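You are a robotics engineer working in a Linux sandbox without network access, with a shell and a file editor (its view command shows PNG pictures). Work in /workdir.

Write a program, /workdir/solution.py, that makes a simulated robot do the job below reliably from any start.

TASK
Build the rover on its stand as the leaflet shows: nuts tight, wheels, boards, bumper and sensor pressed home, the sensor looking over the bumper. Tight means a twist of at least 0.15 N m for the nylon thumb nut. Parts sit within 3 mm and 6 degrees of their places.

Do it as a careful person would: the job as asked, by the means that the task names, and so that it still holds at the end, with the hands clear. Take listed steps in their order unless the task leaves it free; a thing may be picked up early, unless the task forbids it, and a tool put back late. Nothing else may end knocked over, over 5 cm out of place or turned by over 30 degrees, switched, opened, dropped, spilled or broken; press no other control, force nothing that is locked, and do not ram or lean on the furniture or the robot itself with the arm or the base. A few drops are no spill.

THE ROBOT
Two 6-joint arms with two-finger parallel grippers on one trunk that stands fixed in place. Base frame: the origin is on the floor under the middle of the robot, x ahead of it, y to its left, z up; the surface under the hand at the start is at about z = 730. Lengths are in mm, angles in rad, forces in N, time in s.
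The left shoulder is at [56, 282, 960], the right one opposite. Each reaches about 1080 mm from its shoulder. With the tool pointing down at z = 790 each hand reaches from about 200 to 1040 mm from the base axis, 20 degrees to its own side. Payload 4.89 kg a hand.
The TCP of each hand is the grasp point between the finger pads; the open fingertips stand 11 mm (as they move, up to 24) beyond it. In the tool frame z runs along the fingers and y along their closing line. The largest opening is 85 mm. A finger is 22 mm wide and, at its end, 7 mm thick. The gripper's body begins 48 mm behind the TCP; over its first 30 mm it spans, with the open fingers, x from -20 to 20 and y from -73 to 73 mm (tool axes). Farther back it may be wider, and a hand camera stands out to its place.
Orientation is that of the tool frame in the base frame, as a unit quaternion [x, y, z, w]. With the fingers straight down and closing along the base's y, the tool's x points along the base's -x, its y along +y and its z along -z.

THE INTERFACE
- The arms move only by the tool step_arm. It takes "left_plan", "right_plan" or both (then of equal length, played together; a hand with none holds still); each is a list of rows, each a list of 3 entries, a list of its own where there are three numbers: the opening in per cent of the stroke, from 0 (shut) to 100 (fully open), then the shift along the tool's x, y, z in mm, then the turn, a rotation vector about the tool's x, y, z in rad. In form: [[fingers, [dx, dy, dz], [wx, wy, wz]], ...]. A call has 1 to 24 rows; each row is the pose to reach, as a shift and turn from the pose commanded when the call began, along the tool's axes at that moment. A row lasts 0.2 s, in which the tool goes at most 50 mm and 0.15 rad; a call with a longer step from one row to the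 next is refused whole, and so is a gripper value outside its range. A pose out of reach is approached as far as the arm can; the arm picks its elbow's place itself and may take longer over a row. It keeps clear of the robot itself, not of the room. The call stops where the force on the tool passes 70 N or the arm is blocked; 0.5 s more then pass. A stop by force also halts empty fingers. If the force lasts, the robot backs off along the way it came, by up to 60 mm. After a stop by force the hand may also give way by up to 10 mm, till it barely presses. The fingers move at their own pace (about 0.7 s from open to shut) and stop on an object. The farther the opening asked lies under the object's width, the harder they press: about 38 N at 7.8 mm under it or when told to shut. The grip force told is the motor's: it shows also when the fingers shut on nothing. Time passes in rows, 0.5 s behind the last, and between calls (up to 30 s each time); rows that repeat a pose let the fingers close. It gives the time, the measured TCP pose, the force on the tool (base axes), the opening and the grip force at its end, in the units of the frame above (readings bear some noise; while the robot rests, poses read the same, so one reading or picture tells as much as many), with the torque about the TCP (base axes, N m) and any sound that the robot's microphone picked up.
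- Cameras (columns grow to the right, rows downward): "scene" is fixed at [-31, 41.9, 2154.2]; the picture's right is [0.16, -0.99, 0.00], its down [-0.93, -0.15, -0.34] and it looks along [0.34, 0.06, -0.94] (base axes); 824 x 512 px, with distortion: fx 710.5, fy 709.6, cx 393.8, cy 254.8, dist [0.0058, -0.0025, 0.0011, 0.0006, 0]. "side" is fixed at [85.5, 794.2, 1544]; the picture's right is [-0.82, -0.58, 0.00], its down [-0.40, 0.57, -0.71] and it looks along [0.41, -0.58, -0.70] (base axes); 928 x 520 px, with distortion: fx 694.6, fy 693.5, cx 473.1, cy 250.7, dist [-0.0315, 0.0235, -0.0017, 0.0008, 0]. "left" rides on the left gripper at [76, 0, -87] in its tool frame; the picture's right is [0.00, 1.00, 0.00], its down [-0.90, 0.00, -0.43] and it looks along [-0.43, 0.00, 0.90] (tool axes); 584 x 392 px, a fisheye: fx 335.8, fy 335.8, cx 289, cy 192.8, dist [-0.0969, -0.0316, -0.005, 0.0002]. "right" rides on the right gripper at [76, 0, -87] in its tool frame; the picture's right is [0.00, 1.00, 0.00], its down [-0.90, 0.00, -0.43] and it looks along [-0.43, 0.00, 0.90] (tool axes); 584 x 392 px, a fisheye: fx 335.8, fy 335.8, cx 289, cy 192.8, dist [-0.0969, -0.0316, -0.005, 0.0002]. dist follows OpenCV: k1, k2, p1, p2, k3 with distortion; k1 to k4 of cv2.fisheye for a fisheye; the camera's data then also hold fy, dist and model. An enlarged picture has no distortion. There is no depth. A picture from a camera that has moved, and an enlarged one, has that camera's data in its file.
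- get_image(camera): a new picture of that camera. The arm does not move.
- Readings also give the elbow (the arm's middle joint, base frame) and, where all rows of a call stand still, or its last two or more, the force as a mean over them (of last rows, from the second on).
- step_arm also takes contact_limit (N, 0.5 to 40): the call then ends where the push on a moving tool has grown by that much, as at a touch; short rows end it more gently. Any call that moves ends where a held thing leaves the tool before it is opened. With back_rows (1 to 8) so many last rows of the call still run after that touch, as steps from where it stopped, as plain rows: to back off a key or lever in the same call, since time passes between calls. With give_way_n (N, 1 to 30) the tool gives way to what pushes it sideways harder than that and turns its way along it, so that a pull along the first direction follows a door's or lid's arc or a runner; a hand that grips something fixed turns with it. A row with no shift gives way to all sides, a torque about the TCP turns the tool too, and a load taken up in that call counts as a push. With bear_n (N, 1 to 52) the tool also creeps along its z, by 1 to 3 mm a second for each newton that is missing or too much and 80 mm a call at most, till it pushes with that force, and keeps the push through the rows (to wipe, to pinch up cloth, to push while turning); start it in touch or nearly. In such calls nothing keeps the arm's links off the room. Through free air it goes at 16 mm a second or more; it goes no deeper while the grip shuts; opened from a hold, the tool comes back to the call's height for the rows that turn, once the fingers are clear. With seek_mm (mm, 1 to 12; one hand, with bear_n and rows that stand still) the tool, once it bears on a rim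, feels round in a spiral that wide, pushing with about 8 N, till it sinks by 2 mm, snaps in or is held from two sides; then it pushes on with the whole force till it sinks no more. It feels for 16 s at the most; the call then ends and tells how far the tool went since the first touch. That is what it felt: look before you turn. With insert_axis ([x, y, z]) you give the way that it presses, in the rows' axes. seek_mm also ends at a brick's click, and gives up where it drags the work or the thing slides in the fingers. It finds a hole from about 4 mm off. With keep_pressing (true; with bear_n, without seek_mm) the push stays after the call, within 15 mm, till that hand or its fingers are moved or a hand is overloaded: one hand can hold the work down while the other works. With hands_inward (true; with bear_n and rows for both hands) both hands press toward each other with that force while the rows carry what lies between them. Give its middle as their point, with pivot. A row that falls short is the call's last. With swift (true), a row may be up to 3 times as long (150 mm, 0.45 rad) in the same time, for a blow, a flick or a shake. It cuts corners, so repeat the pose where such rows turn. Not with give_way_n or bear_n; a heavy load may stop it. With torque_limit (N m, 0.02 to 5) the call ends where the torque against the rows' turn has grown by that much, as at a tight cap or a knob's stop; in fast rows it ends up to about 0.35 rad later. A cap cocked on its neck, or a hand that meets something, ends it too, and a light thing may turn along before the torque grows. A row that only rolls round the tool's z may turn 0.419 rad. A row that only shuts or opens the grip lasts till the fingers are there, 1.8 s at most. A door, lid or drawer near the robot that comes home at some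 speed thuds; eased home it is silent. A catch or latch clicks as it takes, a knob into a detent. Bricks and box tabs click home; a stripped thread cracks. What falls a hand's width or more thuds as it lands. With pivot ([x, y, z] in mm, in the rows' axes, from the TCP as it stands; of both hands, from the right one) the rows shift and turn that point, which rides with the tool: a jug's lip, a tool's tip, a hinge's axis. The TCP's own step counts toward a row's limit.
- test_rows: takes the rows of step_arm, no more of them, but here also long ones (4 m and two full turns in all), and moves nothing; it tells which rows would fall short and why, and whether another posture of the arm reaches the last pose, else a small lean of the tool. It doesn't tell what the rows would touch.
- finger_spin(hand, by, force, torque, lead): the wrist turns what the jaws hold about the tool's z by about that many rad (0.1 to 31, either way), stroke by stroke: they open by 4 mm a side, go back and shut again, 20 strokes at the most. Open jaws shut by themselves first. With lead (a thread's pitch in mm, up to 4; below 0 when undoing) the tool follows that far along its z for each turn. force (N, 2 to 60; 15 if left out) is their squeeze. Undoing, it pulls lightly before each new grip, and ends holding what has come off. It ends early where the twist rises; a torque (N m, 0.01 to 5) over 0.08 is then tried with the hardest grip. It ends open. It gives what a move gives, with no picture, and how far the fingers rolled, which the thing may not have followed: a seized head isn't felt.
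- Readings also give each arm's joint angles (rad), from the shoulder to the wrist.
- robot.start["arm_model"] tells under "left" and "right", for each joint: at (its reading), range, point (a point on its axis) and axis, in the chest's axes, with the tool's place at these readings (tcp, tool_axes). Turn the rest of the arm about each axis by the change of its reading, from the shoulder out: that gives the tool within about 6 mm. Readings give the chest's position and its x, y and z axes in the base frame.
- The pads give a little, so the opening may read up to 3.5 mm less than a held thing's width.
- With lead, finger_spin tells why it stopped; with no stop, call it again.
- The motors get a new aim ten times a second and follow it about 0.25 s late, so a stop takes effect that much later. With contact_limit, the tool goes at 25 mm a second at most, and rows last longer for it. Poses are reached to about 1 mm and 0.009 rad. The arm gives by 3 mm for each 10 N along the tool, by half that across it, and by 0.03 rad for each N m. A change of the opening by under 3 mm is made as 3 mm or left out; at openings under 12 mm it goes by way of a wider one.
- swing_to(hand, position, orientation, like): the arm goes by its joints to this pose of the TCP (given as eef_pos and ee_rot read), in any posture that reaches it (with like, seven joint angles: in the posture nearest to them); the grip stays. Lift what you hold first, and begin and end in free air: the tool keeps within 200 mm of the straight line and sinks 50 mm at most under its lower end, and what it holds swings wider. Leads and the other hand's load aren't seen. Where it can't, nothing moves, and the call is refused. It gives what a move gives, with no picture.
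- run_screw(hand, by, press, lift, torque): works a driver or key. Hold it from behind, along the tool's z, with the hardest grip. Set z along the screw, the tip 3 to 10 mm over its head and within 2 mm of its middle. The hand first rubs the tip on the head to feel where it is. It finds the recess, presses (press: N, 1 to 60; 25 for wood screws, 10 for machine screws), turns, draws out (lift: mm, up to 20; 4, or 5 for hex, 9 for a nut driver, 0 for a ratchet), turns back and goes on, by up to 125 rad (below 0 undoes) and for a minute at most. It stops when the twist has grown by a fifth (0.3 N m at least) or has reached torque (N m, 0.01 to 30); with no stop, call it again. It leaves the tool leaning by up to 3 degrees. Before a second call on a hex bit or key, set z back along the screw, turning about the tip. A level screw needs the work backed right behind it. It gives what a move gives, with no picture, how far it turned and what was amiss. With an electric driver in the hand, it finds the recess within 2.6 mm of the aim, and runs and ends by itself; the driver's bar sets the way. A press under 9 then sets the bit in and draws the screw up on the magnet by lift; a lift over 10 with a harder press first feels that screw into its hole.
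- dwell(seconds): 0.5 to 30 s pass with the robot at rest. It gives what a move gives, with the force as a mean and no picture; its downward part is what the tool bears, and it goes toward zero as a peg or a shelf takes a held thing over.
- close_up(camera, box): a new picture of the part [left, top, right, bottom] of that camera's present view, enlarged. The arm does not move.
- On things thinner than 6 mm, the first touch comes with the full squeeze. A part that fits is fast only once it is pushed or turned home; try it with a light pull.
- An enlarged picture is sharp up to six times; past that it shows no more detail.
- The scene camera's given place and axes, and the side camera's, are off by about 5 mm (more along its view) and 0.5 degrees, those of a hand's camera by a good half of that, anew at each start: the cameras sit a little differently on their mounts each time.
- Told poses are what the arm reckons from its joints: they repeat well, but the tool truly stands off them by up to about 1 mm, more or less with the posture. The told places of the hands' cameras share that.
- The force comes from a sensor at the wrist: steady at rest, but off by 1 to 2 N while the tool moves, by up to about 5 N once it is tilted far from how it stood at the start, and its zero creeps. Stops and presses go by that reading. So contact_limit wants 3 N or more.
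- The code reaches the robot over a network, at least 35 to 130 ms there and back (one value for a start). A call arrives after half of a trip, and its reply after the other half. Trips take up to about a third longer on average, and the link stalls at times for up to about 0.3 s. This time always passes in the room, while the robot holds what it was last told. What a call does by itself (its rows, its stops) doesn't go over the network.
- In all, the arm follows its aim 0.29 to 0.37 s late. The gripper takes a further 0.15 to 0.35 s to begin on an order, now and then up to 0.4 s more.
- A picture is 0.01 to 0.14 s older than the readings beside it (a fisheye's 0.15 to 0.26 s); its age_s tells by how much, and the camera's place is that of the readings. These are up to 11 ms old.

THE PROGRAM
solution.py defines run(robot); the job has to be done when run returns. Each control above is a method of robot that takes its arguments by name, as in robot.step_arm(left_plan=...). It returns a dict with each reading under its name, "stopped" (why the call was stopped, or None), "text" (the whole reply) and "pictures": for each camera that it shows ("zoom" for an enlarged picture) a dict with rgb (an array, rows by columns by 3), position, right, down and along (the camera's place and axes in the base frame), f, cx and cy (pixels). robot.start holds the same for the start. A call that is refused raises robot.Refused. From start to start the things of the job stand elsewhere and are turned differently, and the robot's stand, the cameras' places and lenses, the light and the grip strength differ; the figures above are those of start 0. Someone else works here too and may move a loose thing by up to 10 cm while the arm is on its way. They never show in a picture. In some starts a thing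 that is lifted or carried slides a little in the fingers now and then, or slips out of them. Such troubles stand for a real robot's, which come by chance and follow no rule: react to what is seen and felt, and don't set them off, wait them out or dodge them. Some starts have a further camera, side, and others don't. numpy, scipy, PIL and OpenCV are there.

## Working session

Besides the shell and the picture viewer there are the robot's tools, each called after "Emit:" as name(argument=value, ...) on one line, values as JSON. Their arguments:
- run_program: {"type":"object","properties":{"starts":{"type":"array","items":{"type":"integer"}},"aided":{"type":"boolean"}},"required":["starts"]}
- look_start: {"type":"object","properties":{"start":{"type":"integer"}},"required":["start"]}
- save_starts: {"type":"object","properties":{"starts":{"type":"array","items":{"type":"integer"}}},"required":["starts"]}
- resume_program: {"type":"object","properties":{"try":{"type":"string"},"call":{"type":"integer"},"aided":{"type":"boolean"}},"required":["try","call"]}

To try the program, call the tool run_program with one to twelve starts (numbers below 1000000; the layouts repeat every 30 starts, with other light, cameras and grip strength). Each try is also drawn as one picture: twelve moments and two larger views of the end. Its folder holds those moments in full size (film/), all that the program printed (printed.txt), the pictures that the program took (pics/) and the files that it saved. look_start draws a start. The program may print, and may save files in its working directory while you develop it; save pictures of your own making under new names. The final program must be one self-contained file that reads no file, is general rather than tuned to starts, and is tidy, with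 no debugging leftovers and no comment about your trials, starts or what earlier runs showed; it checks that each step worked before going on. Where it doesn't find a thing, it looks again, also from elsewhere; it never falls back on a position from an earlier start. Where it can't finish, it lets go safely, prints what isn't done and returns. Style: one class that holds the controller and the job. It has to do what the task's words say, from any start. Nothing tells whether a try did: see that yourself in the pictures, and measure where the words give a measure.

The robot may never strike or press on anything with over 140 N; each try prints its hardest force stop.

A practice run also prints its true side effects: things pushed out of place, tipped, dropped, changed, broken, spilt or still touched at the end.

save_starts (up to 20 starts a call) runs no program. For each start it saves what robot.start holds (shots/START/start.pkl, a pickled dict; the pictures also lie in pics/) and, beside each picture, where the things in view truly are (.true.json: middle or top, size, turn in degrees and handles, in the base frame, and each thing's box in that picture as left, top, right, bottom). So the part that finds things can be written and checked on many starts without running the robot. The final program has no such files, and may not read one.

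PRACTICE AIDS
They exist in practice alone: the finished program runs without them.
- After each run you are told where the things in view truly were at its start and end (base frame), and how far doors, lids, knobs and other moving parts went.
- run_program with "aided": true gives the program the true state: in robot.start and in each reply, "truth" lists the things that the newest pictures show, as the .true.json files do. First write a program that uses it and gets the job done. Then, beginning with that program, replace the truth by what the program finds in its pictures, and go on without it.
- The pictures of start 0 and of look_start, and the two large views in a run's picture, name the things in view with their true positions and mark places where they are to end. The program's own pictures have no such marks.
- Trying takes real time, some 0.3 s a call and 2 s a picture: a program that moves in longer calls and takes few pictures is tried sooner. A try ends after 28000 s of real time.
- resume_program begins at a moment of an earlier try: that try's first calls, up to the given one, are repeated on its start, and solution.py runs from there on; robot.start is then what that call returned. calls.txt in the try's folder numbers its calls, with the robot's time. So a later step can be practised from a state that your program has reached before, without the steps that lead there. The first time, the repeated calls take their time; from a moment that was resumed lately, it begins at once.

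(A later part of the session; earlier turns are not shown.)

```bash
cd /workdir; cat src/i_scan.py src/j_plan.py
```

```text
    # ------------------------------------------------------------ keeping track of the loose parts

    def ground(self, points):
        """The height of the mat or the table under these points."""
        local = place(inverse(self.bench), points)[..., :2]
        on_mat = np.all((local > MAT_LOW) & (local < MAT_HIGH), -1)
        return self.bench[2, 3] - STAND_HEIGHT - MAT_THICKNESS * ~on_mat

    def sunk(self, thing):
        """How deep a thing's pose reaches into the mat or the table."""
        corners = place(thing.pose, thing.part.body.hull)
        return np.max(self.ground(corners) - corners[:, 2])

    def bodies(self, but=None):
        """All that is known to stand on the table, as solids with their poses."""
        return [(LEAFLET, self.bench)] + [(t.part.body, t.pose) for t in self.things if t is not but]

    def relief(self, but=None):
        """Maps of the heights of all that stands on the table, widened by various margins."""
        bodies = self.bodies(but)
        key = b"".join(pose.tobytes() for _, pose in bodies)
        if key not in self.maps:
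            heights = np.full(MAP_SIZE, self.bench[2, 3] - STAND_HEIGHT - MAT_THICKNESS, np.float32)
            for body, pose in bodies + [(MAT, self.bench)]:
                raise_map(heights, body, pose)
            self.maps = dict(list(self.maps.items())[-1:])
            self.maps[key] = {by: widened(heights, by) for by in (0, 1, 2, 4, 8, 60)}
        return self.maps[key]

    def slopes_at(self, part, spot):
        """The directions in which a part at this spot may lean down from an edge of the mat."""
        local = place(inverse(self.bench), spot)
        return [sign * self.bench[:3, axis] for axis in (0, 1) for sign, edge in ((-1, MAT_LOW), (1, MAT_HIGH))
                if -9 < sign * (local[axis] - edge[axis]) < part.body.radius + 9]

    def attitudes(self, part, spot, any_way):
        """The ways a part may lie at a spot."""
        yaws = [turn(EZ, a) for a in np.arange(0, 360, 7.5)]
        slopes = self.slopes_at(part, spot)
        if part.round:
            ups = list(sphere(200)) if slopes or any_way else [yaw[:, 0] for yaw in yaws]
            return np.array([aligning(EZ, up) for up in [EZ, -EZ] + ups])
        if any_way:
            return np.array([yaw @ aligning(up, EZ) for up in sphere(70) for yaw in yaws[::2]])
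        return np.array([yaw @ rest for rest in part.rests for yaw in yaws]
                        + [turn(np.cross(EZ, slope), lean) @ yaw
                           for slope in slopes for lean in (14, 28, 42, 56) for yaw in yaws])

    def refit(self, thing, views, reaches=(2.5, 1.5, 1, 0.7)):
        """Fit a loose thing to the pictures, resting flat if it seems to; gives how well it matches."""
        part, others = thing.part, self.bodies(but=thing)
        pose = fit(part.body, thing.pose, views, reaches, others, LYING)
        options = [(match(part, pose, views, others), pose)]
        flat, lean = levelled(part, pose)
        if lean < 25 and lowest(part, flat) < self.bench[2, 3] - STAND_HEIGHT + 9:
            middle = place(flat, part.body.middle)
            sight = middle - views[0].pose[:3, 3]
            flat = shifted(flat, sight / sight[2] * (self.ground(middle) - lowest(part, flat)))
            flat = fit(part.body, flat, views, (1.5, 1, 0.7), others, RESTING)
            likelier = 0.03 if self.slopes_at(part, middle) else 0.1
            options.append((match(part, flat, views, others) * (1 + likelier + 0.03 * (flat[2, 2] > 0.9)), flat))
        thing.match, thing.pose = max(options, key=lambda option: option[0])
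        return thing.match

    def behind(self, view, pixel):
        """The point of the rover, or else of the mat or the table, that lies behind a pixel."""
        eye, mat = view.pose[:3, 3], self.bench[2, 3] - STAND_HEIGHT
        spot = on_level(view, pixel, self.ground(on_level(view, pixel, mat + 10)))
        reaches = [cast(thing.part.body, place(inverse(thing.pose), eye), place(inverse(thing.pose), [spot]))[0][0]
                   for thing in self.things if thing.fitted]
        return eye + min(1, *reaches) * (spot - eye)

    def sightings(self, part, view, any_way):
        """All parts of a kind that one picture shows where nothing is known to be; if `any_way`, on the rover too."""
        rows, columns = np.indices(view.shades.shape)
        mat, margin = self.bench[2, 3] - STAND_HEIGHT, 350 if any_way else 130
        local = place(inverse(self.bench), on_level(view, np.dstack([columns, rows])[::4, ::4], mat))[..., :2]
        near = np.all((local > MAT_LOW - margin) & (local < MAT_HIGH + [TABLE_RIM, margin]), -1)
        rover, loose = ([(t.part.body, t.pose) for t in self.things if t.fitted == fitted] for fitted in (True, False))
        allowed = cv2.resize(near.astype(np.uint8), view.shades.shape[::-1]) > 0
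        allowed &= ~covered(view, [(LEAFLET, self.bench)] + loose + view.own)
        allowed &= ~covered(view, rover, part.body.prisms[0][0] if any_way else None)
        found = []
        for pixel in seeds(part, view, allowed, view.f / (view.pose[2, 3] - mat)):
            spot = self.behind(view, pixel)
            levels = spot[2] + np.array([0, -12, 12] if spot[2] > mat + 1 else [0])
            tries = [thing_at(part, pose) for level in levels for pose in
                     search(part, view, on_level(view, pixel, level), self.attitudes(part, spot, any_way))]
            tries = [t for t in tries if in_view(view, place(t.pose, part.body.hull), 0).mean() > 0.85]
            if tries:
                best = max(tries, key=lambda thing: self.refit(thing, [view]))
                doubts = sum(kind is part and np.linalg.norm(point - middle_of(best)) < 15 for kind, point in self.false_leads)
                if best.match > SEEN + 0.06 * doubts:
                    found.append(best)
        return found

    def missing(self, part):
        held = sum(hand.load is not None and hand.load.part is part for hand in self.hands.values())
        return part.count - held - sum(thing.part is part for thing in self.things)

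    def scan(self, views):
        """Search the pictures for the parts whose places are not known."""
        for part in LOOSE:
            if self.missing(part):
                found = [thing for view in views for thing in self.sightings(part, view, part.name in self.tumbled)]
                for thing in sorted(found, key=lambda thing: -thing.match):
                    if self.missing(part) and not any(overlap(thing, other) for other in self.things):
                        self.things.append(thing)
                        if self.steps: trace("found", part.name, thing.match, middle_of(thing), "up", thing.pose[2, :3])  #dev

    def forget(self, thing):
        self.things = [other for other in self.things if other is not thing]

    def knows(self, thing):
        return any(other is thing for other in self.things)

    def review(self, views):
        """Check the loose things that these pictures should show, and seek those that aren't where they were."""
        for thing in [thing for thing in self.things if not thing.fitted]:
            points, others = place(thing.pose, thing.part.body.hull), self.bodies(but=thing)
            showing = [view for view in views if in_view(view, points).all()
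                       and hidden(view, points, others + view.own).mean() < 0.3]
            if showing:
                check = thing_at(thing.part, thing.pose)
                self.forget(thing)
                if (self.refit(check, showing[:1]) > 0.8 * SEEN
                        or thing.match > 0.55 and edge_share(thing.part.body, check.pose, showing[:1], others) > 0.65):
                    if apart(check.pose, thing.pose)[0] > 3:
                        thing.pose, thing.views = check.pose, []
                    self.things.append(thing)
                else:
                    trace("gone", thing.part.name, check.match)  #dev
                    self.lost.append((thing.part, middle_of(thing)))
                    self.false_leads.append(self.lost[-1])
        self.scan(views)

    def nearer_hand(self, point):
        return self.hands["left" if point[1] > self.bench[1, 3] else "right"]

    def inspect(self, thing, hand):
        """Look closely at a loose thing and at what lies around it; from two sides unless it plainly lies flat."""
        part, middle = thing.part, middle_of(thing)
        self.go_to_see(hand, middle, (-0.25, 0, 1), 290)
        self.review([self.look(hand, middle, 150)])
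        if not self.knows(thing):
            raise Trouble(f"the {part.name} has been moved")
        thing.views, middle = [], middle_of(thing)
        if (part in (NUT, SERVO) or part.name in self.tumbled or self.slopes_at(part, middle)
                or levelled(part, thing.pose)[1] > 2):
            across = thing.pose[:3, 1] if part is SERVO and abs(thing.pose[2, 1]) < 0.7 else EY
            for side in (1, -1):
                self.go_to_see(hand, middle, EZ - 0.1 * EX + 0.45 * side * unit(across * [1, 1, 0]), 210)
                thing.views.append(self.look(hand, middle, part.body.radius + 22))
            self.reconsider(thing)

    def reconsider(self, thing):
        """Fit a thing to its close views afresh, in each attitude that one of them suggests."""
        def evidence(guess):
            length = edge_lengths(part.body, guess.pose, views, self.bodies())[1]
            return (guess.match - 0.3 - 0.03 * max(0, self.sunk(guess) - 2)) * length

        part, views, middle = thing.part, thing.views, middle_of(thing)
        self.forget(thing)
        level = lowest(part, thing.pose) if lowest(part, thing.pose) > self.ground(middle) + 8 else self.ground(middle)
        attitudes = self.attitudes(part, middle, part.name in self.tumbled)
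        pivot = frame(part.body.middle)
        poses = [thing.pose] + [thing.pose @ pivot @ frame(axes=turn(axis, 180)) @ inverse(pivot) for axis in (EX, EZ)]
        for view in views:
            poses += search(part, view, on_level(view, project(view, middle), level), attitudes, 3)
        tries = [thing_at(part, pose) for pose in poses]
        likeliest = max(self.refit(guess, views, (4, 3, 2, 1.5, 1, 0.7, 0.5)) for guess in tries)
        best = max(tries, key=evidence)
        trace("reconsider", part.name, np.array([t.match for t in tries]), np.round([evidence(t) for t in tries]), show(thing.pose, best.pose), "tilt", angle(best.pose[:3, 2], EZ))  #dev
        if likeliest < SEEN:
            self.false_leads.append((part, middle))
            self.lost.append((part, middle))
            raise Trouble(f"what looked like the {part.name} is something else")
        thing.pose, thing.match = shifted(best.pose, EZ * np.clip(self.sunk(best), 0, 1.5)), best.match
        self.things.append(thing)

    def track_down(self):
        """Look for a part that has gone astray: around where it was last, from several sides, then on that side."""
        part, point = self.lost.pop()
        hand = self.nearer_hand(point)
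        point = np.r_[point[:2], self.ground(point) + 10]
        for toward, distance in (((-0.2, 0, 1), 330), ((-0.1, 0.5, 1), 330), ((-0.1, -0.5, 1), 330), ((-0.5, 0, 1), 400)):
            if self.missing(part):
                self.go_to_see(hand, point, toward, distance)
                self.review([self.look(hand, point, 0.48 * distance)])
        if self.missing(part):
            self.review(self.sweep(hand))

    def seek(self, part):
        """Go over the table again, each time from elsewhere, till a loose part of this kind is known."""
        for shift, toward in (((0, -40), (-0.2, 0, 1)), ((40, 60), (-0.4, 0.3, 1)), ((-20, -90), (0, -0.3, 1)),
                              ((20, 170), (-0.3, 0, 1))):
            for hand in sorted(self.hands.values(), key=lambda hand: -hand.aim[0, 3]):
                if self.loose(part):
                    return
                self.review(self.sweep(hand, shift, toward))
            if not self.loose(part):
                self.tumbled.add(part.name)
        if not self.loose(part):
            raise GivingUp(f"the {part.name} is nowhere to be seen")

    def loose(self, part):
        return [thing for thing in self.things if thing.part is part and not thing.fitted]
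    # ------------------------------------------------------------ choosing a hand and a grasp

    def holding(self, side, thing, poses, push=-EZ, lean=90.0, among=slice(None)):
        """For each grasp, the least awkward of these poses to hold a thing at: its cost, the pose, the fingers' room."""
        options, poses = grasps(thing.part), np.array(poses)
        tools = (poses[:, None] @ options.tools[among]).reshape(-1, 4, 4)
        leans = np.degrees(np.arccos(np.clip(tools[:, :3, 2] @ push, -1, 1)))
        costs, rooms, fair = np.full(len(tools), np.inf), np.zeros(len(tools)), leans < lean
        widths = np.tile(options.widths[among], len(poses))
        costs[fair], rooms[fair] = strain(side, self.relief(but=thing), tools[fair], widths[fair])
        costs += (leans / 50) ** 2 + np.maximum(0, SIDES[side] * (self.bench[1, 3] - tools[:, 1, 3])) / 500
        for failed in [tool for tried, tool in self.failures if tried == side]:
            costs += 1.5 * ((np.linalg.norm(tools[:, :3, 3] - failed[:3, 3], axis=1) < 25)
                            & (np.sum(tools[:, :3, :3] * failed[:3, :3], (1, 2)) > 1 + 2 * np.cos(np.radians(20))))
        costs, rooms = costs.reshape(len(poses), -1), rooms.reshape(len(poses), -1)
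        best = costs.argmin(0), np.arange(costs.shape[1])
        return Record(costs=costs[best], poses=poses[best[0]], rooms=rooms[best])

    def fittings(self, thing, spots):
        """For each hand and each of these places, how the thing can be held there."""
        return [(side, spot, self.holding(side, thing, shifted(goal_of(spot), -spot.early * push_of(spot)) @ thing.part.turns,
                                          push_of(spot), spot.lean))
                for side in SIDES for spot in spots if SIDES[side] * push_of(spot)[1] < 0.5]

    def transfer(self, side, thing, taking, leaving, spot=None, among=None):
        """The best way to take a thing from where it is to where it is wanted, in one hold."""
        options = grasps(thing.part)
        among = np.arange(len(options.costs)) if among is None else among
        costs = options.costs[among] + taking.costs[among] + leaving.costs
        i = costs.argmin()
        return Record(cost=costs[i], hand=self.hands[side], thing=thing, spot=spot, grasp=options.tools[among[i]],
                      width=options.widths[among[i]], start=taking.poses[among[i]], end=leaving.poses[i],
                      room=taking.rooms[among[i]], end_room=leaving.rooms[i], then=None)

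    def free_spots(self, thing):
        """A few clear places on the mat, away from the rover, to put a thing down."""
        cells = np.stack(np.meshgrid(*(np.arange(0, n, 4) for n in MAP_SIZE), [0], indexing="ij"), -1)[:, :, 0]
        mat = self.bench[2, 3] - STAND_HEIGHT
        points = cells + np.r_[MAP_CORNER, mat]
        x, y, _ = np.moveaxis(place(inverse(self.bench), points), 2, 0)
        clear = (np.abs(self.relief(but=thing)[2][::4, ::4] - mat) < 0.5) & ((np.abs(y) > 128) | (x > 125))
        room = 4 * cv2.distanceTransform(clear.astype(np.uint8), cv2.DIST_L2, 5)
        merit = np.where(room > 0.8 * thing.part.body.radius + 6,
                         np.minimum(room, 75) - np.abs(y) / 25 - np.maximum(0, -x) / 8, -np.inf)
        spots = []
        for side in (1, -1, 1, -1):
            on_side = np.where(side * y > 0, merit, -np.inf)
            if np.isfinite(on_side.max()):
                spots.append(points[np.unravel_index(on_side.argmax(), merit.shape)])
                merit[np.linalg.norm(points - spots[-1], axis=2) < 90] = -np.inf
        return spots

    def resting_poses(self, thing, rests):
        """Poses on free spots of the mat, in these attitudes turned every way."""
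        part = thing.part
        ends = [frame(axes=turn(EZ, yaw) @ rest) for rest in rests for yaw in range(0, 360, 30)]
        return np.array([shifted(end, spot - np.r_[place(end, part.body.middle)[:2], lowest(part, end)])
                         for spot in self.free_spots(thing) for end in ends]).reshape(-1, 4, 4)

    def laying(self, thing, attitudes):
        """The best way to put a thing on a free spot in one of these attitudes."""
        plans, ends = [Record(cost=np.inf)], self.resting_poses(thing, attitudes)
        for side in SIDES:
            taking = self.holding(side, thing, thing.pose @ thing.part.turns)
            among = shortlist(thing.part, taking.costs)
            if len(among) and len(ends):
                plans.append(self.transfer(side, thing, taking, self.holding(side, thing, ends, among=among), among=among))
        return min(plans, key=lambda plan: plan.cost)

    def righting(self, thing):
        """The way to let go of a thing on a free spot as nearly upright as one hold can bring it."""
        for tilt in (0, 30, 45, 60, 75, 90, 120, 150, 180):
            plan = self.laying(thing, [turn(axis, tilt) for axis in (EX, -EX, EY, -EY)[:1 if thing.part.round else 4]])
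            if np.isfinite(plan.cost):
                break
        return plan

    def shifting(self, thing, takings, fittings):
        """The best way to put a thing down elsewhere on the mat, with an eye to the holds that have to follow."""
        part, costs = thing.part, grasps(thing.part).costs
        ends = self.resting_poses(thing, part.rests)
        wanted = [EZ] if part is WHEEL else [goal_of(spot)[2, :3] for _, spot, _ in fittings]
        ready = [end for end in ends if min(angle(up, end[2, :3]) for up in wanted) < 10][:24:3]
        firsts, seconds = {}, []
        for side in SIDES if ready else ():
            firsts[side] = shortlist(part, takings[side].costs)
            direct = [fitting.costs for other, _, fitting in fittings if other == side] + [costs + np.inf]
            for onward in (np.min(direct, 0), self.holding(side, thing, ready).costs + 6):
                among = shortlist(part, onward)
                seconds.append((side, among, (costs + onward)[among]))
        best = Record(cost=np.inf)
        for end in ends:
            plan = min((self.transfer(side, thing, takings[side], self.holding(side, thing, [end], among=among), among=among)
                        for side, among in firsts.items() if len(among)), key=lambda plan: plan.cost, default=best)
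            if plan.cost < best.cost:
                later = np.inf
                for side, among, onward in seconds:
                    if onward.min(initial=np.inf) < min(later, best.cost - plan.cost):
                        later = min(later, np.min(onward + self.holding(side, thing, [end], among=among).costs))
                plan.cost += later
                best = min(best, plan, key=lambda plan: plan.cost)
        return best

    def handing(self, thing, takings, fittings):
        """The best way to take a thing with one hand and to pass it, in the air, to the hand that puts it in."""
        part, options, pairs = thing.part, grasps(thing.part), []
        for side, spot, fitting in fittings:
            taking = takings[self.other(self.hands[side]).side]
            pairs += [(options.costs[i] + taking.costs[i] + options.costs[j] + fitting.costs[j], i, j, side, spot, fitting)
                      for i in shortlist(part, taking.costs) for j in shortlist(part, fitting.costs)]
        for cost, i, j, side, spot, fitting in sorted(pairs, key=lambda pair: pair[0])[:4000]:
            taker, giver = self.hands[side], self.other(self.hands[side])
            for same in part.turns[::6 if part.round else 1]:
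                first, second = (options.tools[i], options.widths[i]), (same @ options.tools[j], options.widths[j])
                if angle(first[0][:3, 2], second[0][:3, 2]) < 65 or not (clear_of(*first, *second) and clear_of(*second, *first)):
                    continue
                between = meeting({giver.side: first[0], taker.side: second[0]})
                if between is not None:
                    then = Record(hand=taker, thing=thing, spot=spot, grasp=second[0], width=second[1], start=between,
                                  end=fitting.poses[j] @ inverse(same), end_room=fitting.rooms[j])
                    return Record(cost=cost + HANDING_OVER, hand=giver, thing=thing, spot=None, grasp=first[0], width=first[1],
                                  start=takings[giver.side].poses[i], room=takings[giver.side].rooms[i], then=then, end=between, end_room=1)
        return Record(cost=np.inf)

    def plan(self, things, spots):
        """The best next move toward filling one of these places with one of these things."""
        plans, known = [], []
        for thing in things:
            fittings = self.fittings(thing, spots)
            takings = {side: self.holding(side, thing, thing.pose @ thing.part.turns) for side in SIDES}
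            plans += [self.transfer(side, thing, takings[side], fitting, spot) for side, spot, fitting in fittings]
            known.append((thing, takings, fittings))
        if min(plan.cost for plan in plans) > 5.5:
            plans += [self.shifting(*entry) for entry in known]
        if min(plan.cost for plan in plans) > HANDING_OVER + 1:
            plans += [self.handing(*entry) for entry in known]
        if min(plan.cost for plan in plans) == np.inf:
            plans += [self.righting(thing) for thing in things]
        return min(plans, key=lambda plan: plan.cost)
```

```bash
cd /workdir; cat src/k_handle.py
```

```text
    # ------------------------------------------------------------ picking up and putting down

    def pick(self, plan):
        """Take a thing as planned, after a last look from just above it."""
        hand, thing, name = plan.hand, plan.thing, plan.thing.part.name
        trace("PLAN", name, hand.side, "cost", plan.cost, "w", plan.width, "rooms", plan.room, plan.end_room, "spot" if plan.spot else "pass" if plan.then else "shift", plan.end[:3, 3], "z", (plan.start @ plan.grasp)[:3, 2], (plan.end @ plan.grasp)[:3, 2], "tip", place(plan.grasp, (0, 0, fingertip(plan.width))))  #dev
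        thing.pose = plan.start
        grasp = thing.pose @ plan.grasp
        up = way_up(grasp)
        hand.fingers = min(100.0, 100 * (plan.width + 2 * (LEAST_GAP + plan.room - 1)) / STROKE)
        self.failures.append((hand.side, grasp))
        self.travel(hand, shifted(grasp, HOVER * up))
        self.settle(hand)
        hand.idle_force = np.array(self.told[hand.side + "_ft_force"])
        view = self.look(hand, middle_of(thing), thing.part.body.radius + 15)
        self.refit(thing, [view] + thing.views)
        thing.pose = untwisted(thing.part, thing.pose, plan.start)
        share = edge_share(thing.part.body, thing.pose, [view], self.bodies(but=thing))
        trace("hover", name, thing.match, share, show(plan.start, thing.pose))  #dev
        if share < 0.7 * SEEN or np.any(apart(thing.pose, plan.start) > np.array([4, 8])):
            raise Trouble(f"the {name} isn't where it was")
        self.take(plan)
        self.failures.pop()
        self.forget(thing)
        if lowest(thing.part, thing.pose) > self.chassis.pose[2, 3] - 3 and thing.part not in (BATTERY, DECK):
            self.try_weight(plan, up)
        self.move(hand, shifted(hand.aim, HOVER * up))

    def take(self, plan):
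        """Go in round a thing and close the fingers on it."""
        hand, thing, middle = plan.hand, plan.thing, plan.thing.part.body.middle
        self.move(hand, self.aimed(hand, thing.pose @ plan.grasp), stride=5, contact_limit=8)
        if apart(self.tool(hand), thing.pose @ plan.grasp)[0] > 4:
            raise Trouble(f"the arm doesn't reach the {thing.part.name}")
        self.set_fingers(hand, 0)
        trace("gripped", self.opening(hand), plan.width, self.told[hand.side + "_grip_force"], self.told[hand.side + "_ft_force"])  #dev
        if not -4.5 < self.opening(hand) - plan.width < 2.5:
            self.set_fingers(hand, max(plan.width, self.opening(hand)) + 2 * LEAST_GAP)
            raise Trouble(f"the fingers didn't close on the {thing.part.name}")
        hand.load, hand.width, hand.grip = thing, self.opening(hand), inverse(self.tool(hand)) @ thing.pose
        hand.grip[1, 3] += place(inverse(plan.grasp), middle)[1] - place(hand.grip, middle)[1]

    def try_weight(self, plan, up):
        """Lift a thing a little off the rover; if the rover comes with it, it is fast in a place and stays there."""
        hand, thing, start = plan.hand, plan.thing, plan.hand.aim
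        self.move(hand, shifted(start, 6 * up))
        self.settle(hand)
        trace("weight", hand.idle_force - self.told[hand.side + "_ft_force"])  #dev
        if hand.idle_force[2] - self.told[hand.side + "_ft_force"][2] > 1.8:
            self.move(hand, start)
            self.release(hand, plan.room)
            for spot in itertools.chain(*self.steps):
                if spot.part is thing.part and not spot.thing and spot.host.thing and apart(goal_of(spot), thing.pose)[0] < 9:
                    thing.fitted, spot.thing, spot.done = True, thing, spot.part is not NUT
            raise Trouble(f"the {thing.part.name} is fast on the rover")

    def hand_over(self, giver, plan):
        """Pass the held thing to the other hand, in mid-air."""
        taker, thing, body = plan.hand, plan.thing, plan.thing.part.body
        self.travel(giver, plan.start @ inverse(giver.grip))
        self.settle(giver)
        self.sight_load(giver, self.look(giver, place(self.tool(giver) @ giver.grip, body.middle), body.radius + 15))
        thing.pose = self.tool(giver) @ giver.grip
        held, wanted = (inverse(giver.grip), giver.width), (plan.grasp, plan.width)
        if apart(thing.pose, plan.start)[0] > 25 or not clear_of(*wanted, *held, 0):
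            raise Trouble(f"the {thing.part.name} can't be handed over as it is held")
        taker.fingers = min(100.0, 100 * (plan.width + 2 * LEAST_GAP + 1) / STROKE)
        self.travel(taker, thing.pose @ plan.grasp @ frame(-STAND_OFF * EZ), alone=False)
        try:
            self.move(taker, thing.pose @ plan.grasp @ frame(-HOVER * EZ))
            self.settle(taker)
            view = self.look(taker, middle_of(thing), body.radius + 15)
            pose = fit(body, thing.pose, [view], (3, 2, 1.5, 1, 0.7), spread=HANDED)
            trace("offered", edge_share(body, pose, [view]), show(thing.pose, pose))  #dev
            if not self.holds(giver):
                raise Trouble(f"the {thing.part.name} slipped out of the fingers")
            thing.pose = untwisted(thing.part, pose, thing.pose)
            self.take(plan)
            giver.load = None
            self.set_fingers(giver, giver.width + 2 * LEAST_GAP + 1)
        finally:
            empty = giver if taker.load else taker
            self.move(empty, empty.aim @ frame(-20 * EZ), empty.aim @ frame(-STAND_OFF * EZ))

    def aimed(self, hand, target, share=0.5):
        """What to command so that the tool, which stands a little off its aim, comes to this pose."""
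        return nudged(target, share * step_between(self.tool(hand), hand.aim))

    def sight_load(self, hand, view):
        """Find how the held thing sits in the fingers; it may have slid."""
        if not self.holds(hand):
            raise Trouble("the load slipped out of the fingers")
        part, tool, pads = hand.load.part, view.tool, frame((0, 0, fingertip(hand.width) - 6))
        expected, tries = tool @ hand.grip, []
        slides = sorted(itertools.product((-4, 0, 4), (0, 4, 9), (-20, 0, 20)), key=np.linalg.norm)
        for spread, (x, z, degrees) in [(HELD_FAST, (0, 0, 0))] + [(HELD_LOOSELY, slide) for slide in slides]:
            guess = tool @ pads @ frame((x, 0, z), turn(EY, degrees)) @ inverse(pads) @ hand.grip
            pose = fit(part.body, guess, [view], (2.5, 1.5, 1, 0.7, 0.5, 0.4), (), spread, axes=tool[:3, :3])
            pose = untwisted(part, pose, expected)
            doubt = 0.03 * bool(tries) + np.sum(apart(expected, pose) / np.array([80, 300]))
            tries.append((edge_share(part.body, pose, [view]) - doubt, -len(tries), pose))
            if len(tries) > 1 and max(tries)[0] > 0.7:
                break
        pose = max(tries)[2]
        trace("load", max(tries)[0], -max(tries)[1], len(tries), show(hand.grip, inverse(tool) @ pose))  #dev
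        hand.grip = inverse(tool) @ pose

    def release(self, hand, room):
        """Let go of the held thing where it is."""
        thing, hand.load = hand.load, None
        thing.pose, thing.views = self.tool(hand) @ hand.grip, []
        self.things.append(thing)
        self.set_fingers(hand, hand.width + 2 + 2 * (LEAST_GAP + max(room, 1) - 1))

    def withdraw(self, hand):
        """Take the hand out from among things: back along the way it pushed, if it did, and up."""
        if hand.way_in is not None:
            self.move(hand, shifted(hand.aim, -20 * hand.way_in))
            hand.way_in = None
        self.move(hand, shifted(hand.aim, HOVER * way_up(hand.aim)))

    def set_down(self, hand, end, room):
        """Put the held thing on the mat at this pose, or as near as the fingers can come."""
        body = hand.load.part.body
        self.travel(hand, shifted(end, HOVER * EZ) @ inverse(hand.grip))
        self.settle(hand)
        self.sight_load(hand, self.look(hand, place(self.tool(hand) @ hand.grip, body.middle), body.radius + 15))
        tool = end @ inverse(hand.grip)
        self.move(hand, shifted(tool, HOVER * EZ))
        if not self.glide(hand, shifted(tool, 6 * EZ), 5, contact_limit=6):
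            self.feel(hand, -8 * EZ, 4)
        if levelled(hand.load.part, end)[1] > 5:
            self.tumbled.add(hand.load.part.name)
        self.release(hand, room)
        self.withdraw(hand)

    def put_away(self, hand):
        """Put the held thing down on a free spot, whichever way it can rest in the present hold."""
        part = hand.load.part
        ends = self.resting_poses(hand.load, part.rests + [DOWN @ hand.grip[:3, :3]])
        for above in (0, 5, 12, 25):
            tools = frame(above * EZ) @ ends @ inverse(hand.grip)
            costs, rooms = strain(hand.side, self.relief(), tools, np.full(len(ends), hand.width))
            if np.isfinite(costs).any():
                best = np.argmin(costs + [levelled(part, end)[1] / 3 for end in ends])
                return self.set_down(hand, ends[best], rooms[best])
        raise Trouble(f"there is no place to put the {part.name} down")

    # ------------------------------------------------------------ fitting parts

    def feel(self, hand, shift, force):
        """Go slowly till the hand meets something; gives whether it did."""
        stopped = self.glide(hand, shifted(hand.aim, shift), 1.6, contact_limit=force)
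        return bool(stopped)

    def press(self, hand, way, force, seconds=1.6, **options):
        """Bear on what the hand meets along this direction."""
        self.play(hand, [hand.aim] * round(5 * seconds), bear_n=force, insert_axis=(way @ hand.aim[:3, :3]).tolist(),
                  **options)

    def press_home(self, hand, way, forces):
        """Press harder and harder till something snaps or the hand slides on; then take the push off."""
        start = self.tool(hand)[:3, 3]
        for force in forces:
            self.press(hand, way, max(3.0, force - hand.idle_force @ way))
            trace("pressed", force, self.heard, (self.tool(hand)[:3, 3] - start) @ way, self.told[hand.side + "_ft_force"] - hand.idle_force)  #dev
            if "snap" in self.heard or (self.tool(hand)[:3, 3] - start) @ way > 8:
                break
        here = self.tool(hand)
        hand.aim = shifted(here, GIVE * force * (way + (way @ here[:3, 2]) * here[:3, 2]))
        self.play(hand, [here] * 2)

    def hold_down(self, hand):
        """Bear on the battery with shut fingers, so that the stand doesn't slide under a push from the side."""
        tips = self.chassis.pose @ frame((0, 0, BATTERY.body.high[2] + fingertip(0)), turn(EZ, 180) @ DOWN)
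        hand.fingers = 0.0
        self.travel(hand, shifted(tips, 50 * EZ), alone=False)
        self.move(hand, shifted(tips, 8 * EZ))
        self.press(hand, -EZ, 35, 2, keep_pressing=True)
        hand.way_in = -EZ
        trace("holding", show(self.tool(hand), tips), self.told[hand.side + "_ft_force"])  #dev

    def tool_for(self, hand, spot, way_round, short):
        """The tool's pose at which the held thing stands this far short of its place."""
        return shifted(goal_of(spot) @ way_round, -short * push_of(spot)) @ inverse(hand.grip)

    def line_up(self, hand, spot, way_round):
        """Bring the held thing, by sight, to just short of its place."""
        body = spot.part.body
        for short in (spot.depth + 5, spot.depth + 1.5):
            self.settle(hand)
            middle = (place(self.tool(hand) @ hand.grip, body.middle) + place(goal_of(spot), body.middle)) / 2
            view = self.look(hand, middle, max(55, body.radius + 25))
            self.sight_load(hand, view)
            self.sight_rover([view], spot.host.thing, [(body, view.tool @ hand.grip)])
            trace("off", show(self.tool(hand), self.tool_for(hand, spot, way_round, 0)))  #dev
            if not self.has_room(hand, self.tool_for(hand, spot, way_round, spot.early + 2)):
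                raise Trouble(f"the {spot.part.name} has slid too far in the fingers")
            hand.idle_force = np.array(self.told[hand.side + "_ft_force"])
            self.move(hand, self.aimed(hand, self.tool_for(hand, spot, way_round, short), 1))
            hand.way_in = push_of(spot)

    def enter(self, hand, spot, way_round):
        """Lead the lined-up thing past the rim of its place; gives whether it went in."""
        def short():
            return (self.tool_for(hand, spot, way_round, 0)[:3, 3] - self.tool(hand)[:3, 3]) @ push

        push = push_of(spot)
        self.feel(hand, push * (spot.depth + 3), 3.5 if spot.early else 5)
        trace("in", short(), show(self.tool(hand), self.tool_for(hand, spot, way_round, 0)), self.told[hand.side + "_ft_force"] - hand.idle_force)  #dev
        for force, options in ((7, {}), (7, {}), (12, {"seek_mm": 2})):
            if short() > spot.entered and not self.heard:
                self.press(hand, push, max(3.0, force - hand.idle_force @ push), **options)
                trace("sought", force, short(), show(self.tool(hand), self.tool_for(hand, spot, way_round, 0)), self.told[hand.side + "_ft_force"] - hand.idle_force)  #dev
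        return short() <= spot.entered + 0.5 or "snap" in self.heard

    def poke(self, hand, spot):
        """Press a part home with the tips of the shut fingers."""
        push, body = push_of(spot), spot.part.body
        aside = 3.0 if spot.part is BUMPER else 0.0
        top = 100 * (1 - cast(body, np.array([aside, 0, 100]), np.array([[aside, 0, 0]]))[0][0])
        tips = surface(finger_prisms(0), 1) @ hand.aim[:3, :3].T
        foremost = tips[tips @ push > np.max(tips @ push) - 0.3].mean(0)
        touch = frame(place(goal_of(spot), (aside, 0, top)) - foremost, hand.aim[:3, :3])
        self.move(hand, shifted(hand.aim, -push * max(0, 25 + (hand.aim[:3, 3] - touch[:3, 3]) @ push)))
        self.set_fingers(hand, 0)
        self.move(hand, shifted(touch, -25 * push))
        self.settle(hand)
        self.move(hand, self.aimed(hand, shifted(touch, -push * (spot.depth + 3)), 1))
        hand.way_in = push
        self.feel(hand, push * (spot.depth + 5), 5)
        trace("poke", show(self.tool(hand), touch))  #dev
        self.press_home(hand, push, (28, 36))
        self.withdraw(hand)

    def seated(self, hand, thing, spot, slack=0.0):
        """Whether the thing is seen in its place, or within `slack` mm more of it; if not at once, from closer by."""
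        part, views = thing.part, []
        for toward in (None, (-0.3, 0.4, 1), (-0.3, -0.4, 1)):
            middle = place(goal_of(spot), part.body.middle)
            if toward:
                self.go_to_see(hand, middle, toward - 0.5 * push_of(spot) * [1, 1, 0], 230)
            self.settle(hand)
            views.append(self.look(hand, middle, max(55, part.body.radius + 25)))
            self.sight_rover(views[-1:], spot.host.thing)
            goal = untwisted(part, min(goal_of(spot) @ part.turns, key=lambda pose: apart(pose, thing.pose)[1]), thing.pose)
            others = self.bodies(but=thing)
            poses = [fit(part.body, start, views, (2, 1.5, 1, 0.7, 0.5), others, spread)
                     for start, spread in ((goal, IN_PLACE), (goal, ROUGHLY), (thing.pose, ROUGHLY))]
            shares = [edge_share(part.body, pose, views, others) for pose in poses] + np.array([0.06, 0, 0])
            thing.pose = untwisted(part, poses[shares.argmax()], goal)
            trace("check", part.name, shares, show(goal, thing.pose))  #dev
            if shares.max() > SEEN and np.all(apart(goal, thing.pose) < np.array([2.2 + slack, 4 + slack])):
                thing.pose = thing.pose if slack else goal
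                return True
        if shares.max() < SEEN:
            self.forget(thing)
            self.lose(part, middle)
        return False

    def insert(self, plan):
        """Put the held thing into its place, make it fast there, and see that it is."""
        hand, thing, spot, push = plan.hand, plan.thing, plan.spot, push_of(plan.spot)
        way_round = inverse(goal_of(spot)) @ shifted(plan.end, spot.early * push)
        self.travel(hand, self.tool_for(hand, spot, way_round, spot.depth + 20))
        if spot.part is WHEEL:
            self.hold_down(self.other(hand))
        self.heard = ""
        self.failures.append((hand.side, plan.end @ plan.grasp))
        for _ in range(3):
            self.line_up(hand, spot, way_round)
            if self.enter(hand, spot, way_round):
                break
            self.move(hand, self.tool_for(hand, spot, way_round, spot.depth + 12))
        else:
            raise Trouble(f"the {spot.part.name} doesn't go in")
        self.press_home(hand, push, (18, 23, 28) if spot.snaps and not spot.early else (3,) if spot.early else (8,))
        self.release(hand, plan.end_room)
        hand.way_in = None
        self.withdraw(hand)
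        for _ in range(2):
            if spot.snaps and "snap" not in self.heard and self.seated(hand, thing, spot, spot.depth):
                self.travel(hand, shifted(self.tool_for(hand, spot, way_round, spot.early), HOVER * EZ), alone=False)
                self.poke(hand, spot)
        if spot.part is WHEEL:
            self.withdraw(self.other(hand))
        if "snap" in self.heard or spot.part is NUT:
            thing.pose = goal_of(spot) @ way_round
        elif spot.snaps or not self.seated(hand, thing, spot):
            raise Trouble(f"the {spot.part.name} isn't home")
        self.failures.pop()
        thing.fitted, spot.thing, spot.done = True, thing, spot.part is not NUT

    # ------------------------------------------------------------ tightening the nuts

    def unfit(self, spot):
        spot.thing.fitted, spot.thing, spot.done = False, None, False

    def nut_height(self, hand, spot):
        """How far the nut on this stud is seen to stand above the deck."""
        self.settle(hand)
        view = self.look(hand, place(goal_of(spot), NUT.body.middle), 55)
        self.sight_rover([view], spot.host.thing)
        poses = [fit(NUT.body, shifted(goal_of(spot), height * EZ), [view], (1.5, 1, 0.7, 0.5), spread=ON_STUD)
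                 for height in range(0, 9, 2)]
        shares = [edge_share(NUT.body, pose, [view]) for pose in poses]
        trace("nut", np.array(shares), np.array([p[2, 3] - goal_of(spot)[2, 3] for p in poses]))  #dev
        height = poses[np.argmax(shares)][2, 3] - goal_of(spot)[2, 3]
        if max(shares) < 0.7 * SEEN or height < -2:
            self.tumbled.add(NUT.name)
            self.unfit(spot)
            raise Trouble("the nut doesn't sit properly on its stud")
        spot.thing.pose = shifted(goal_of(spot), height * EZ)
        return height

    def stroke(self, hand, spot):
        """The longest turn of the fingers round a nut that touches nothing: where it starts, and how far it goes."""
        tools = np.array([frame(place(goal_of(spot), (0, 0, NUT_GRIP)), turn(EZ, a) @ DOWN) for a in range(0, 360, 5)])
        tools = tools[np.argsort(-posture(hand.side, tools).roll)]
        free = strain(hand.side, self.relief(but=spot.thing), tools, np.full(len(tools), NUT_WIDTH))[0] < 0.4
        runs = [list(run) for clear, run in itertools.groupby(range(len(tools)), free.__getitem__) if clear]
        if not runs:
            raise Trouble("there is no room to turn the nut")
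        run = max(runs, key=len)[:20]
        return tools[run[0], :3, :3], np.radians(5 * (len(run) - 1))

    def twist(self, hand, by, firm):
        """One stroke on the nut between the open fingers, and back; gives whether it met resistance, and the twist."""
        def rolled(angles):
            return [start @ frame((0, 0, NUT_PITCH * a / (2 * np.pi)), turn(EZ, np.degrees(a))) for a in angles]

        start, idle, twist = hand.aim, self.told[hand.side + "_moment"], 0.0
        hand.fingers, pace, limit = (0.0, 0.055, 0.13) if firm else (100 * (NUT_WIDTH - 4.5) / STROKE, 0.2, 0.1)
        stopped = self.play(hand, [start] + rolled(np.arange(pace, by, pace)[:23]), torque_limit=limit)
        turned = step_between(start, hand.aim)[3:] @ start[:3, 2]
        while firm and stopped and twist < NUT_TORQUE and turned + 0.04 < by:
            turned += 0.04
            self.play(hand, rolled([turned] * 3))
            twist = np.subtract(idle, self.told[hand.side + "_moment"]) @ start[:3, 2]
            trace("twist", turned, twist, self.opening(hand), self.told[hand.side + "_grip_force"], self.told[hand.side + "_ft_force"])  #dev
        gripped = abs(self.opening(hand) - NUT_WIDTH) < 3
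        hand.fingers = 100 * (NUT_WIDTH + 2 * LEAST_GAP + 1) / STROKE
        self.play(hand, [hand.aim] * 3 + rolled(np.linspace(turned, 0, 7)[1:]))
        if not gripped:
            raise Trouble("the fingers didn't close on the nut")
        return bool(stopped), twist

    def tighten(self, spot):
        """Run a nut down its stud with a light grip, then tighten it slowly with a firm one."""
        def fingers_at(height):
            return frame(place(goal_of(spot), (0, 0, NUT_GRIP + height)), axes)

        hand = self.nearer_hand(goal_of(spot)[:3, 3])
        axes, by = self.stroke(hand, spot)
        hand.fingers = 100 * (NUT_WIDTH + 2 * LEAST_GAP + 1) / STROKE
        self.travel(hand, fingers_at(HOVER))
        heights, resists = [], False
        while len(heights) < 4 or heights[-1] < heights[-4] - 0.7:
            heights.append(self.nut_height(hand, spot))
            self.move(hand, self.aimed(hand, fingers_at(max(0, heights[-1] - 0.5))), stride=5, contact_limit=8)
            for _ in range(5):
                resists, twist = self.twist(hand, by, resists or heights[-1] < 1.5)
                if twist >= NUT_TORQUE:
                    if self.nut_height(hand, spot) > 1.5:
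                        raise Trouble("the nut jams on its stud")
                    spot.done = True
                    return self.withdraw(hand)
        if heights[-1] > 4:
            self.unfit(spot)
        raise Trouble("the nut doesn't come tight")
```

```bash
cd /workdir; cat src/l_job.py; cat devtail.py
```

```text
    # ------------------------------------------------------------ the job

    def advance(self, spots):
        """One move toward filling one of these places: the part goes in, or is laid so that it can."""
        part = spots[0].part
        self.seek(part)
        plan = self.plan(self.loose(part), spots)
        thing = plan.thing if np.isfinite(plan.cost) else self.loose(part)[0]
        self.inspect(thing, plan.hand if np.isfinite(plan.cost) else self.nearer_hand(middle_of(thing)))
        plan = self.plan([thing], spots)
        if not np.isfinite(plan.cost):
            raise Trouble(f"there is no way to hold the {part.name}")
        self.pick(plan)
        if plan.then:
            self.hand_over(plan.hand, plan.then)
            self.insert(plan.then)
        elif plan.spot:
            self.insert(plan)
        else:
            self.set_down(plan.hand, plan.end, plan.end_room)

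    def in_the_way(self, thing, wanted):
        """Whether a loose thing lies on the rover or, when the wheels are wanted, would hinder or be hemmed in by them."""
        x, y, z = place(inverse(self.chassis.pose) @ thing.pose, thing.part.body.hull).T
        width = np.where(z > 13 - STAND_HEIGHT, 125, 92) if wanted is WHEEL and thing.part is not WHEEL else 70 * (z > -3)
        return not thing.fitted and not thing.stays and np.any((np.abs(x) < 115) & (np.abs(y) < width))

    def move_aside(self, thing):
        self.inspect(thing, self.nearer_hand(middle_of(thing)))
        plan = self.laying(thing, [levelled(thing.part, thing.pose)[0][:3, :3]])
        if not np.isfinite(plan.cost):
            plan = self.righting(thing)
        if np.isfinite(plan.cost):
            self.pick(plan)
            self.set_down(plan.hand, plan.end, plan.end_room)
        else:
            thing.stays = True

    def recover(self):
        """After a trouble: both hands clear and empty, and the rover found again."""
        for hand in sorted(self.hands.values(), key=lambda hand: hand.load is None):
            self.settle(hand)
            if not self.holds(hand) and hand.way_in is None and 5 < self.opening(hand) and hand.fingers == 0:
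                self.set_fingers(hand, self.opening(hand) + 2 * LEAST_GAP)
            if hand.aim[2, 3] < TABLE + 200:
                self.withdraw(hand)
        for hand in self.hands.values():
            if hand.load:
                self.put_away(hand)
        if self.steps and self.rover_in_doubt:
            self.find_rover(min(self.hands.values(), key=lambda hand: apart(hand.aim, self.bench)[0]))

    def attempt(self, action, *arguments):
        """Try one action, and clear up first if the last one went wrong; gives whether it worked."""
        try:
            if self.upset:
                self.recover()
                self.upset = False
            else:
                action(*arguments)
                return True
        except (Trouble, self.robot.Refused, ValueError, IndexError) as trouble:
            print(f"Trouble: {trouble}")
            trace("TROUBLE", trouble, "" if isinstance(trouble, Trouble) else traceback.format_exc())  #dev
            self.upset, self.troubles = True, self.troubles + 1
            if self.troubles > MOST_TROUBLES:
                raise GivingUp("too much has gone wrong") from trouble
        return False

    def do_step(self, spots):
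        """Fill all places of one step of the leaflet."""
        self.troubles = 0
        for _ in range(8 * len(spots) + 3 * MOST_TROUBLES):
            if all(spot.done for spot in spots):
                return
            slack = [spot for spot in spots if spot.thing and not spot.done]
            hindering = [thing for thing in self.things if self.in_the_way(thing, spots[0].part)]
            self.lost = [(part, point) for part, point in self.lost if self.missing(part)]
            if self.lost:
                self.attempt(self.track_down)
            elif hindering:
                self.attempt(self.move_aside, hindering[0])
            elif slack:
                self.attempt(self.tighten, slack[0])
            else:
                self.attempt(self.advance, [spot for spot in spots if not spot.done])
            checkpoint(self, "move")  #dev
        raise GivingUp(f"the {spots[0].part.name} can't be brought into its place")

    def look_over(self):
        """A last look at the rover from both sides; parts that don't show in their places count as not done."""
        views = []
        for hand in self.hands.values():
            middle = place(self.chassis.pose, (0, 0, 25))
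            self.go_to_see(hand, middle, (-0.35, 0.6 * SIDES[hand.side], 1), 270)
            views.append(self.look(hand, middle, 135))
        self.sight_rover(views)
        for spot in itertools.chain(*self.steps[2:]):
            thing, others = spot.thing, self.bodies(but=spot.thing)
            pose = fit(spot.part.body, thing.pose, views, (1.5, 1, 0.7), others, IN_PLACE)
            trace("last", spot.part.name, edge_share(spot.part.body, pose, views, others), show(thing.pose, pose))  #dev
            if edge_share(spot.part.body, pose, views, others) < 0.7 * SEEN:
                spot.done = False

    def finish(self):
        """Leave the table with empty hands."""
        self.troubles = 0
        while not self.attempt(lambda: [self.park(hand) for hand in self.hands.values()]):
            pass

    def build(self):
        try:
            for stage in (self.locate, self.survey, self.take_stock):
                while not self.attempt(stage):
                    pass
            checkpoint(self, "survey")  #dev
            self.assemble()
        except GivingUp as reason:
            print(f"Stopped: {reason}")
        with contextlib.suppress(GivingUp):
            self.finish()
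        undone = [spot.part.name for spot in itertools.chain(*self.steps) if not spot.done]
        print("The rover is built." if self.steps and not undone else f"Not done: {', '.join(undone) or 'everything'}")

    def assemble(self):
        for spots in self.steps:
            self.do_step(spots)
        while not self.attempt(self.look_over):
            pass


def run(robot):
    RoverBuilder(robot).build()
# dev only
import pickle, os, time, sys, traceback
np.set_printoptions(precision=2, suppress=True, linewidth=220)
DEV = Record(b=None, calls=0, n=0, quiet=False, file=None, t0=time.time(), drop=None, rows=None)
def trace(*a):
    line = f"[{DEV.calls} {DEV.b.told['time_s'] if DEV.b else 0:.0f}] " + " ".join(f"{x:.2f}" if isinstance(x, (float, np.floating)) else str(x) for x in a)
    if DEV.file is None: DEV.file = open('trace.txt', 'a') if DEV.b and DEV.b.robot else sys.stdout
    DEV.file.write(line + "\n"); DEV.file.flush()
def show(a, b): return step_between(a, b) * [1, 1, 1, 57.3, 57.3, 57.3]
PARTS = {p.name: p for p in LOOSE + [CHASSIS]}
class Pick(pickle.Pickler):
    def persistent_id(s, o):
        if isinstance(o, Record) and hasattr(o, 'body') and hasattr(o, 'holds'): return 'p' + o.name
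class Unpick(pickle.Unpickler):
    def persistent_load(s, i): return PARTS[i[1:]]
class Counting:
    def __init__(s, robot): s.robot, s.start, s.Refused = robot, robot.start, robot.Refused
    def __getattr__(s, name):
        def call(**k):
            DEV.calls += 1
            r = getattr(s.robot, name)(**k)
            if name in ('finger_spin',) or r.get('heard', 'snap') != 'snap':
                trace(name, {a: v for a, v in k.items() if 'plan' not in a}, {a: v for a, v in r.items() if not any(x in a for x in ('pictures', 'text', 'eef_pos', 'ee_rot', 'joint', 'elbow', 'chest', 'time_s', 'ft_force', 'moment', 'opening', 'grip_force', 'mean force')) and v})
            return r
        return call
def checkpoint(b, tag):
    state = {k: v for k, v in b.__dict__.items() if k not in ('robot', 'maps', 'told', 'locate', 'survey', 'take_stock')}
    state['told'] = {k: v for k, v in b.told.items() if k != 'pictures'}; state['calls'] = DEV.calls; state['n'] = DEV.n
    os.makedirs('ck', exist_ok=True)
    with open(f'ck/{DEV.calls:04d}.pkl', 'wb') as f: Pick(f).dump(state)
    trace('CHECKPOINT', tag, 'cpu', round(time.process_time()), 'wall', round(time.time() - DEV.t0))
def restore(robot, path):
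    b = RoverBuilder.__new__(RoverBuilder); b.robot = Counting(robot) if robot else None; b.maps = {}
    b.__dict__.update(Unpick(open(path, 'rb')).load()); DEV.calls = b.calls; DEV.n = b.n; DEV.b = b
    return b
def fresh(robot):
    DEV.b = RoverBuilder(Counting(robot)); return DEV.b
_look = RoverBuilder.look
def look(self, hand, point, half):
    v = _look(self, hand, point, half); DEV.n += 1; os.makedirs('views', exist_ok=True); v.n = DEV.calls
    d = {k: x for k, x in v.__dict__.items() if k not in ('smooth', 'shades', 'own', 'rgb')}
    d.update(own2=[(self.opening(h), self.tool(h)) for h in self.hands.values()], jpg=cv2.imencode('.jpg', v.rgb, [1, 97, cv2.IMWRITE_JPEG_SAMPLING_FACTOR, cv2.IMWRITE_JPEG_SAMPLING_FACTOR_444])[1], opening=self.opening(hand), side=hand.side, things=self.things, load=hand.load, grip=hand.grip, bench=self.bench, why=sys._getframe(1).f_code.co_name)
    with open(f'views/{DEV.calls:04d}.pkl', 'wb') as f: Pick(f).dump(d)
    return v
RoverBuilder.look = look
def load_view(path):
    v = Record(**Unpick(open(path, 'rb')).load()); v.rgb = cv2.imdecode(v.jpg, 1); v.smooth = cv2.GaussianBlur(v.rgb, (0, 0), 0.8).astype(np.float32)
    v.own = [(gripper(round(o)), t) for o, t in getattr(v, 'own2', [(v.opening, v.tool)])]; v.shades = shade_of(v); return v
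def guarded(f):
    try: f()
    except Exception: print(traceback.format_exc()[-900:])
def run(robot):
    guarded(fresh(robot).build)
def resume(robot, path, edit=None):
    b = restore(robot, '/workdir/runs/' + path)
    if edit: edit(b)
    b.locate = b.survey = b.take_stock = lambda: None
    guarded(b.build)
_restore = restore
def restore(robot, path):
    b = _restore(robot, path)
    for s in itertools.chain(*b.steps):
        if not hasattr(s, 'done'): s.done = s.thing is not None
    for k, v in dict(failures=[]).items(): b.__dict__.setdefault(k, v)
    return b
```

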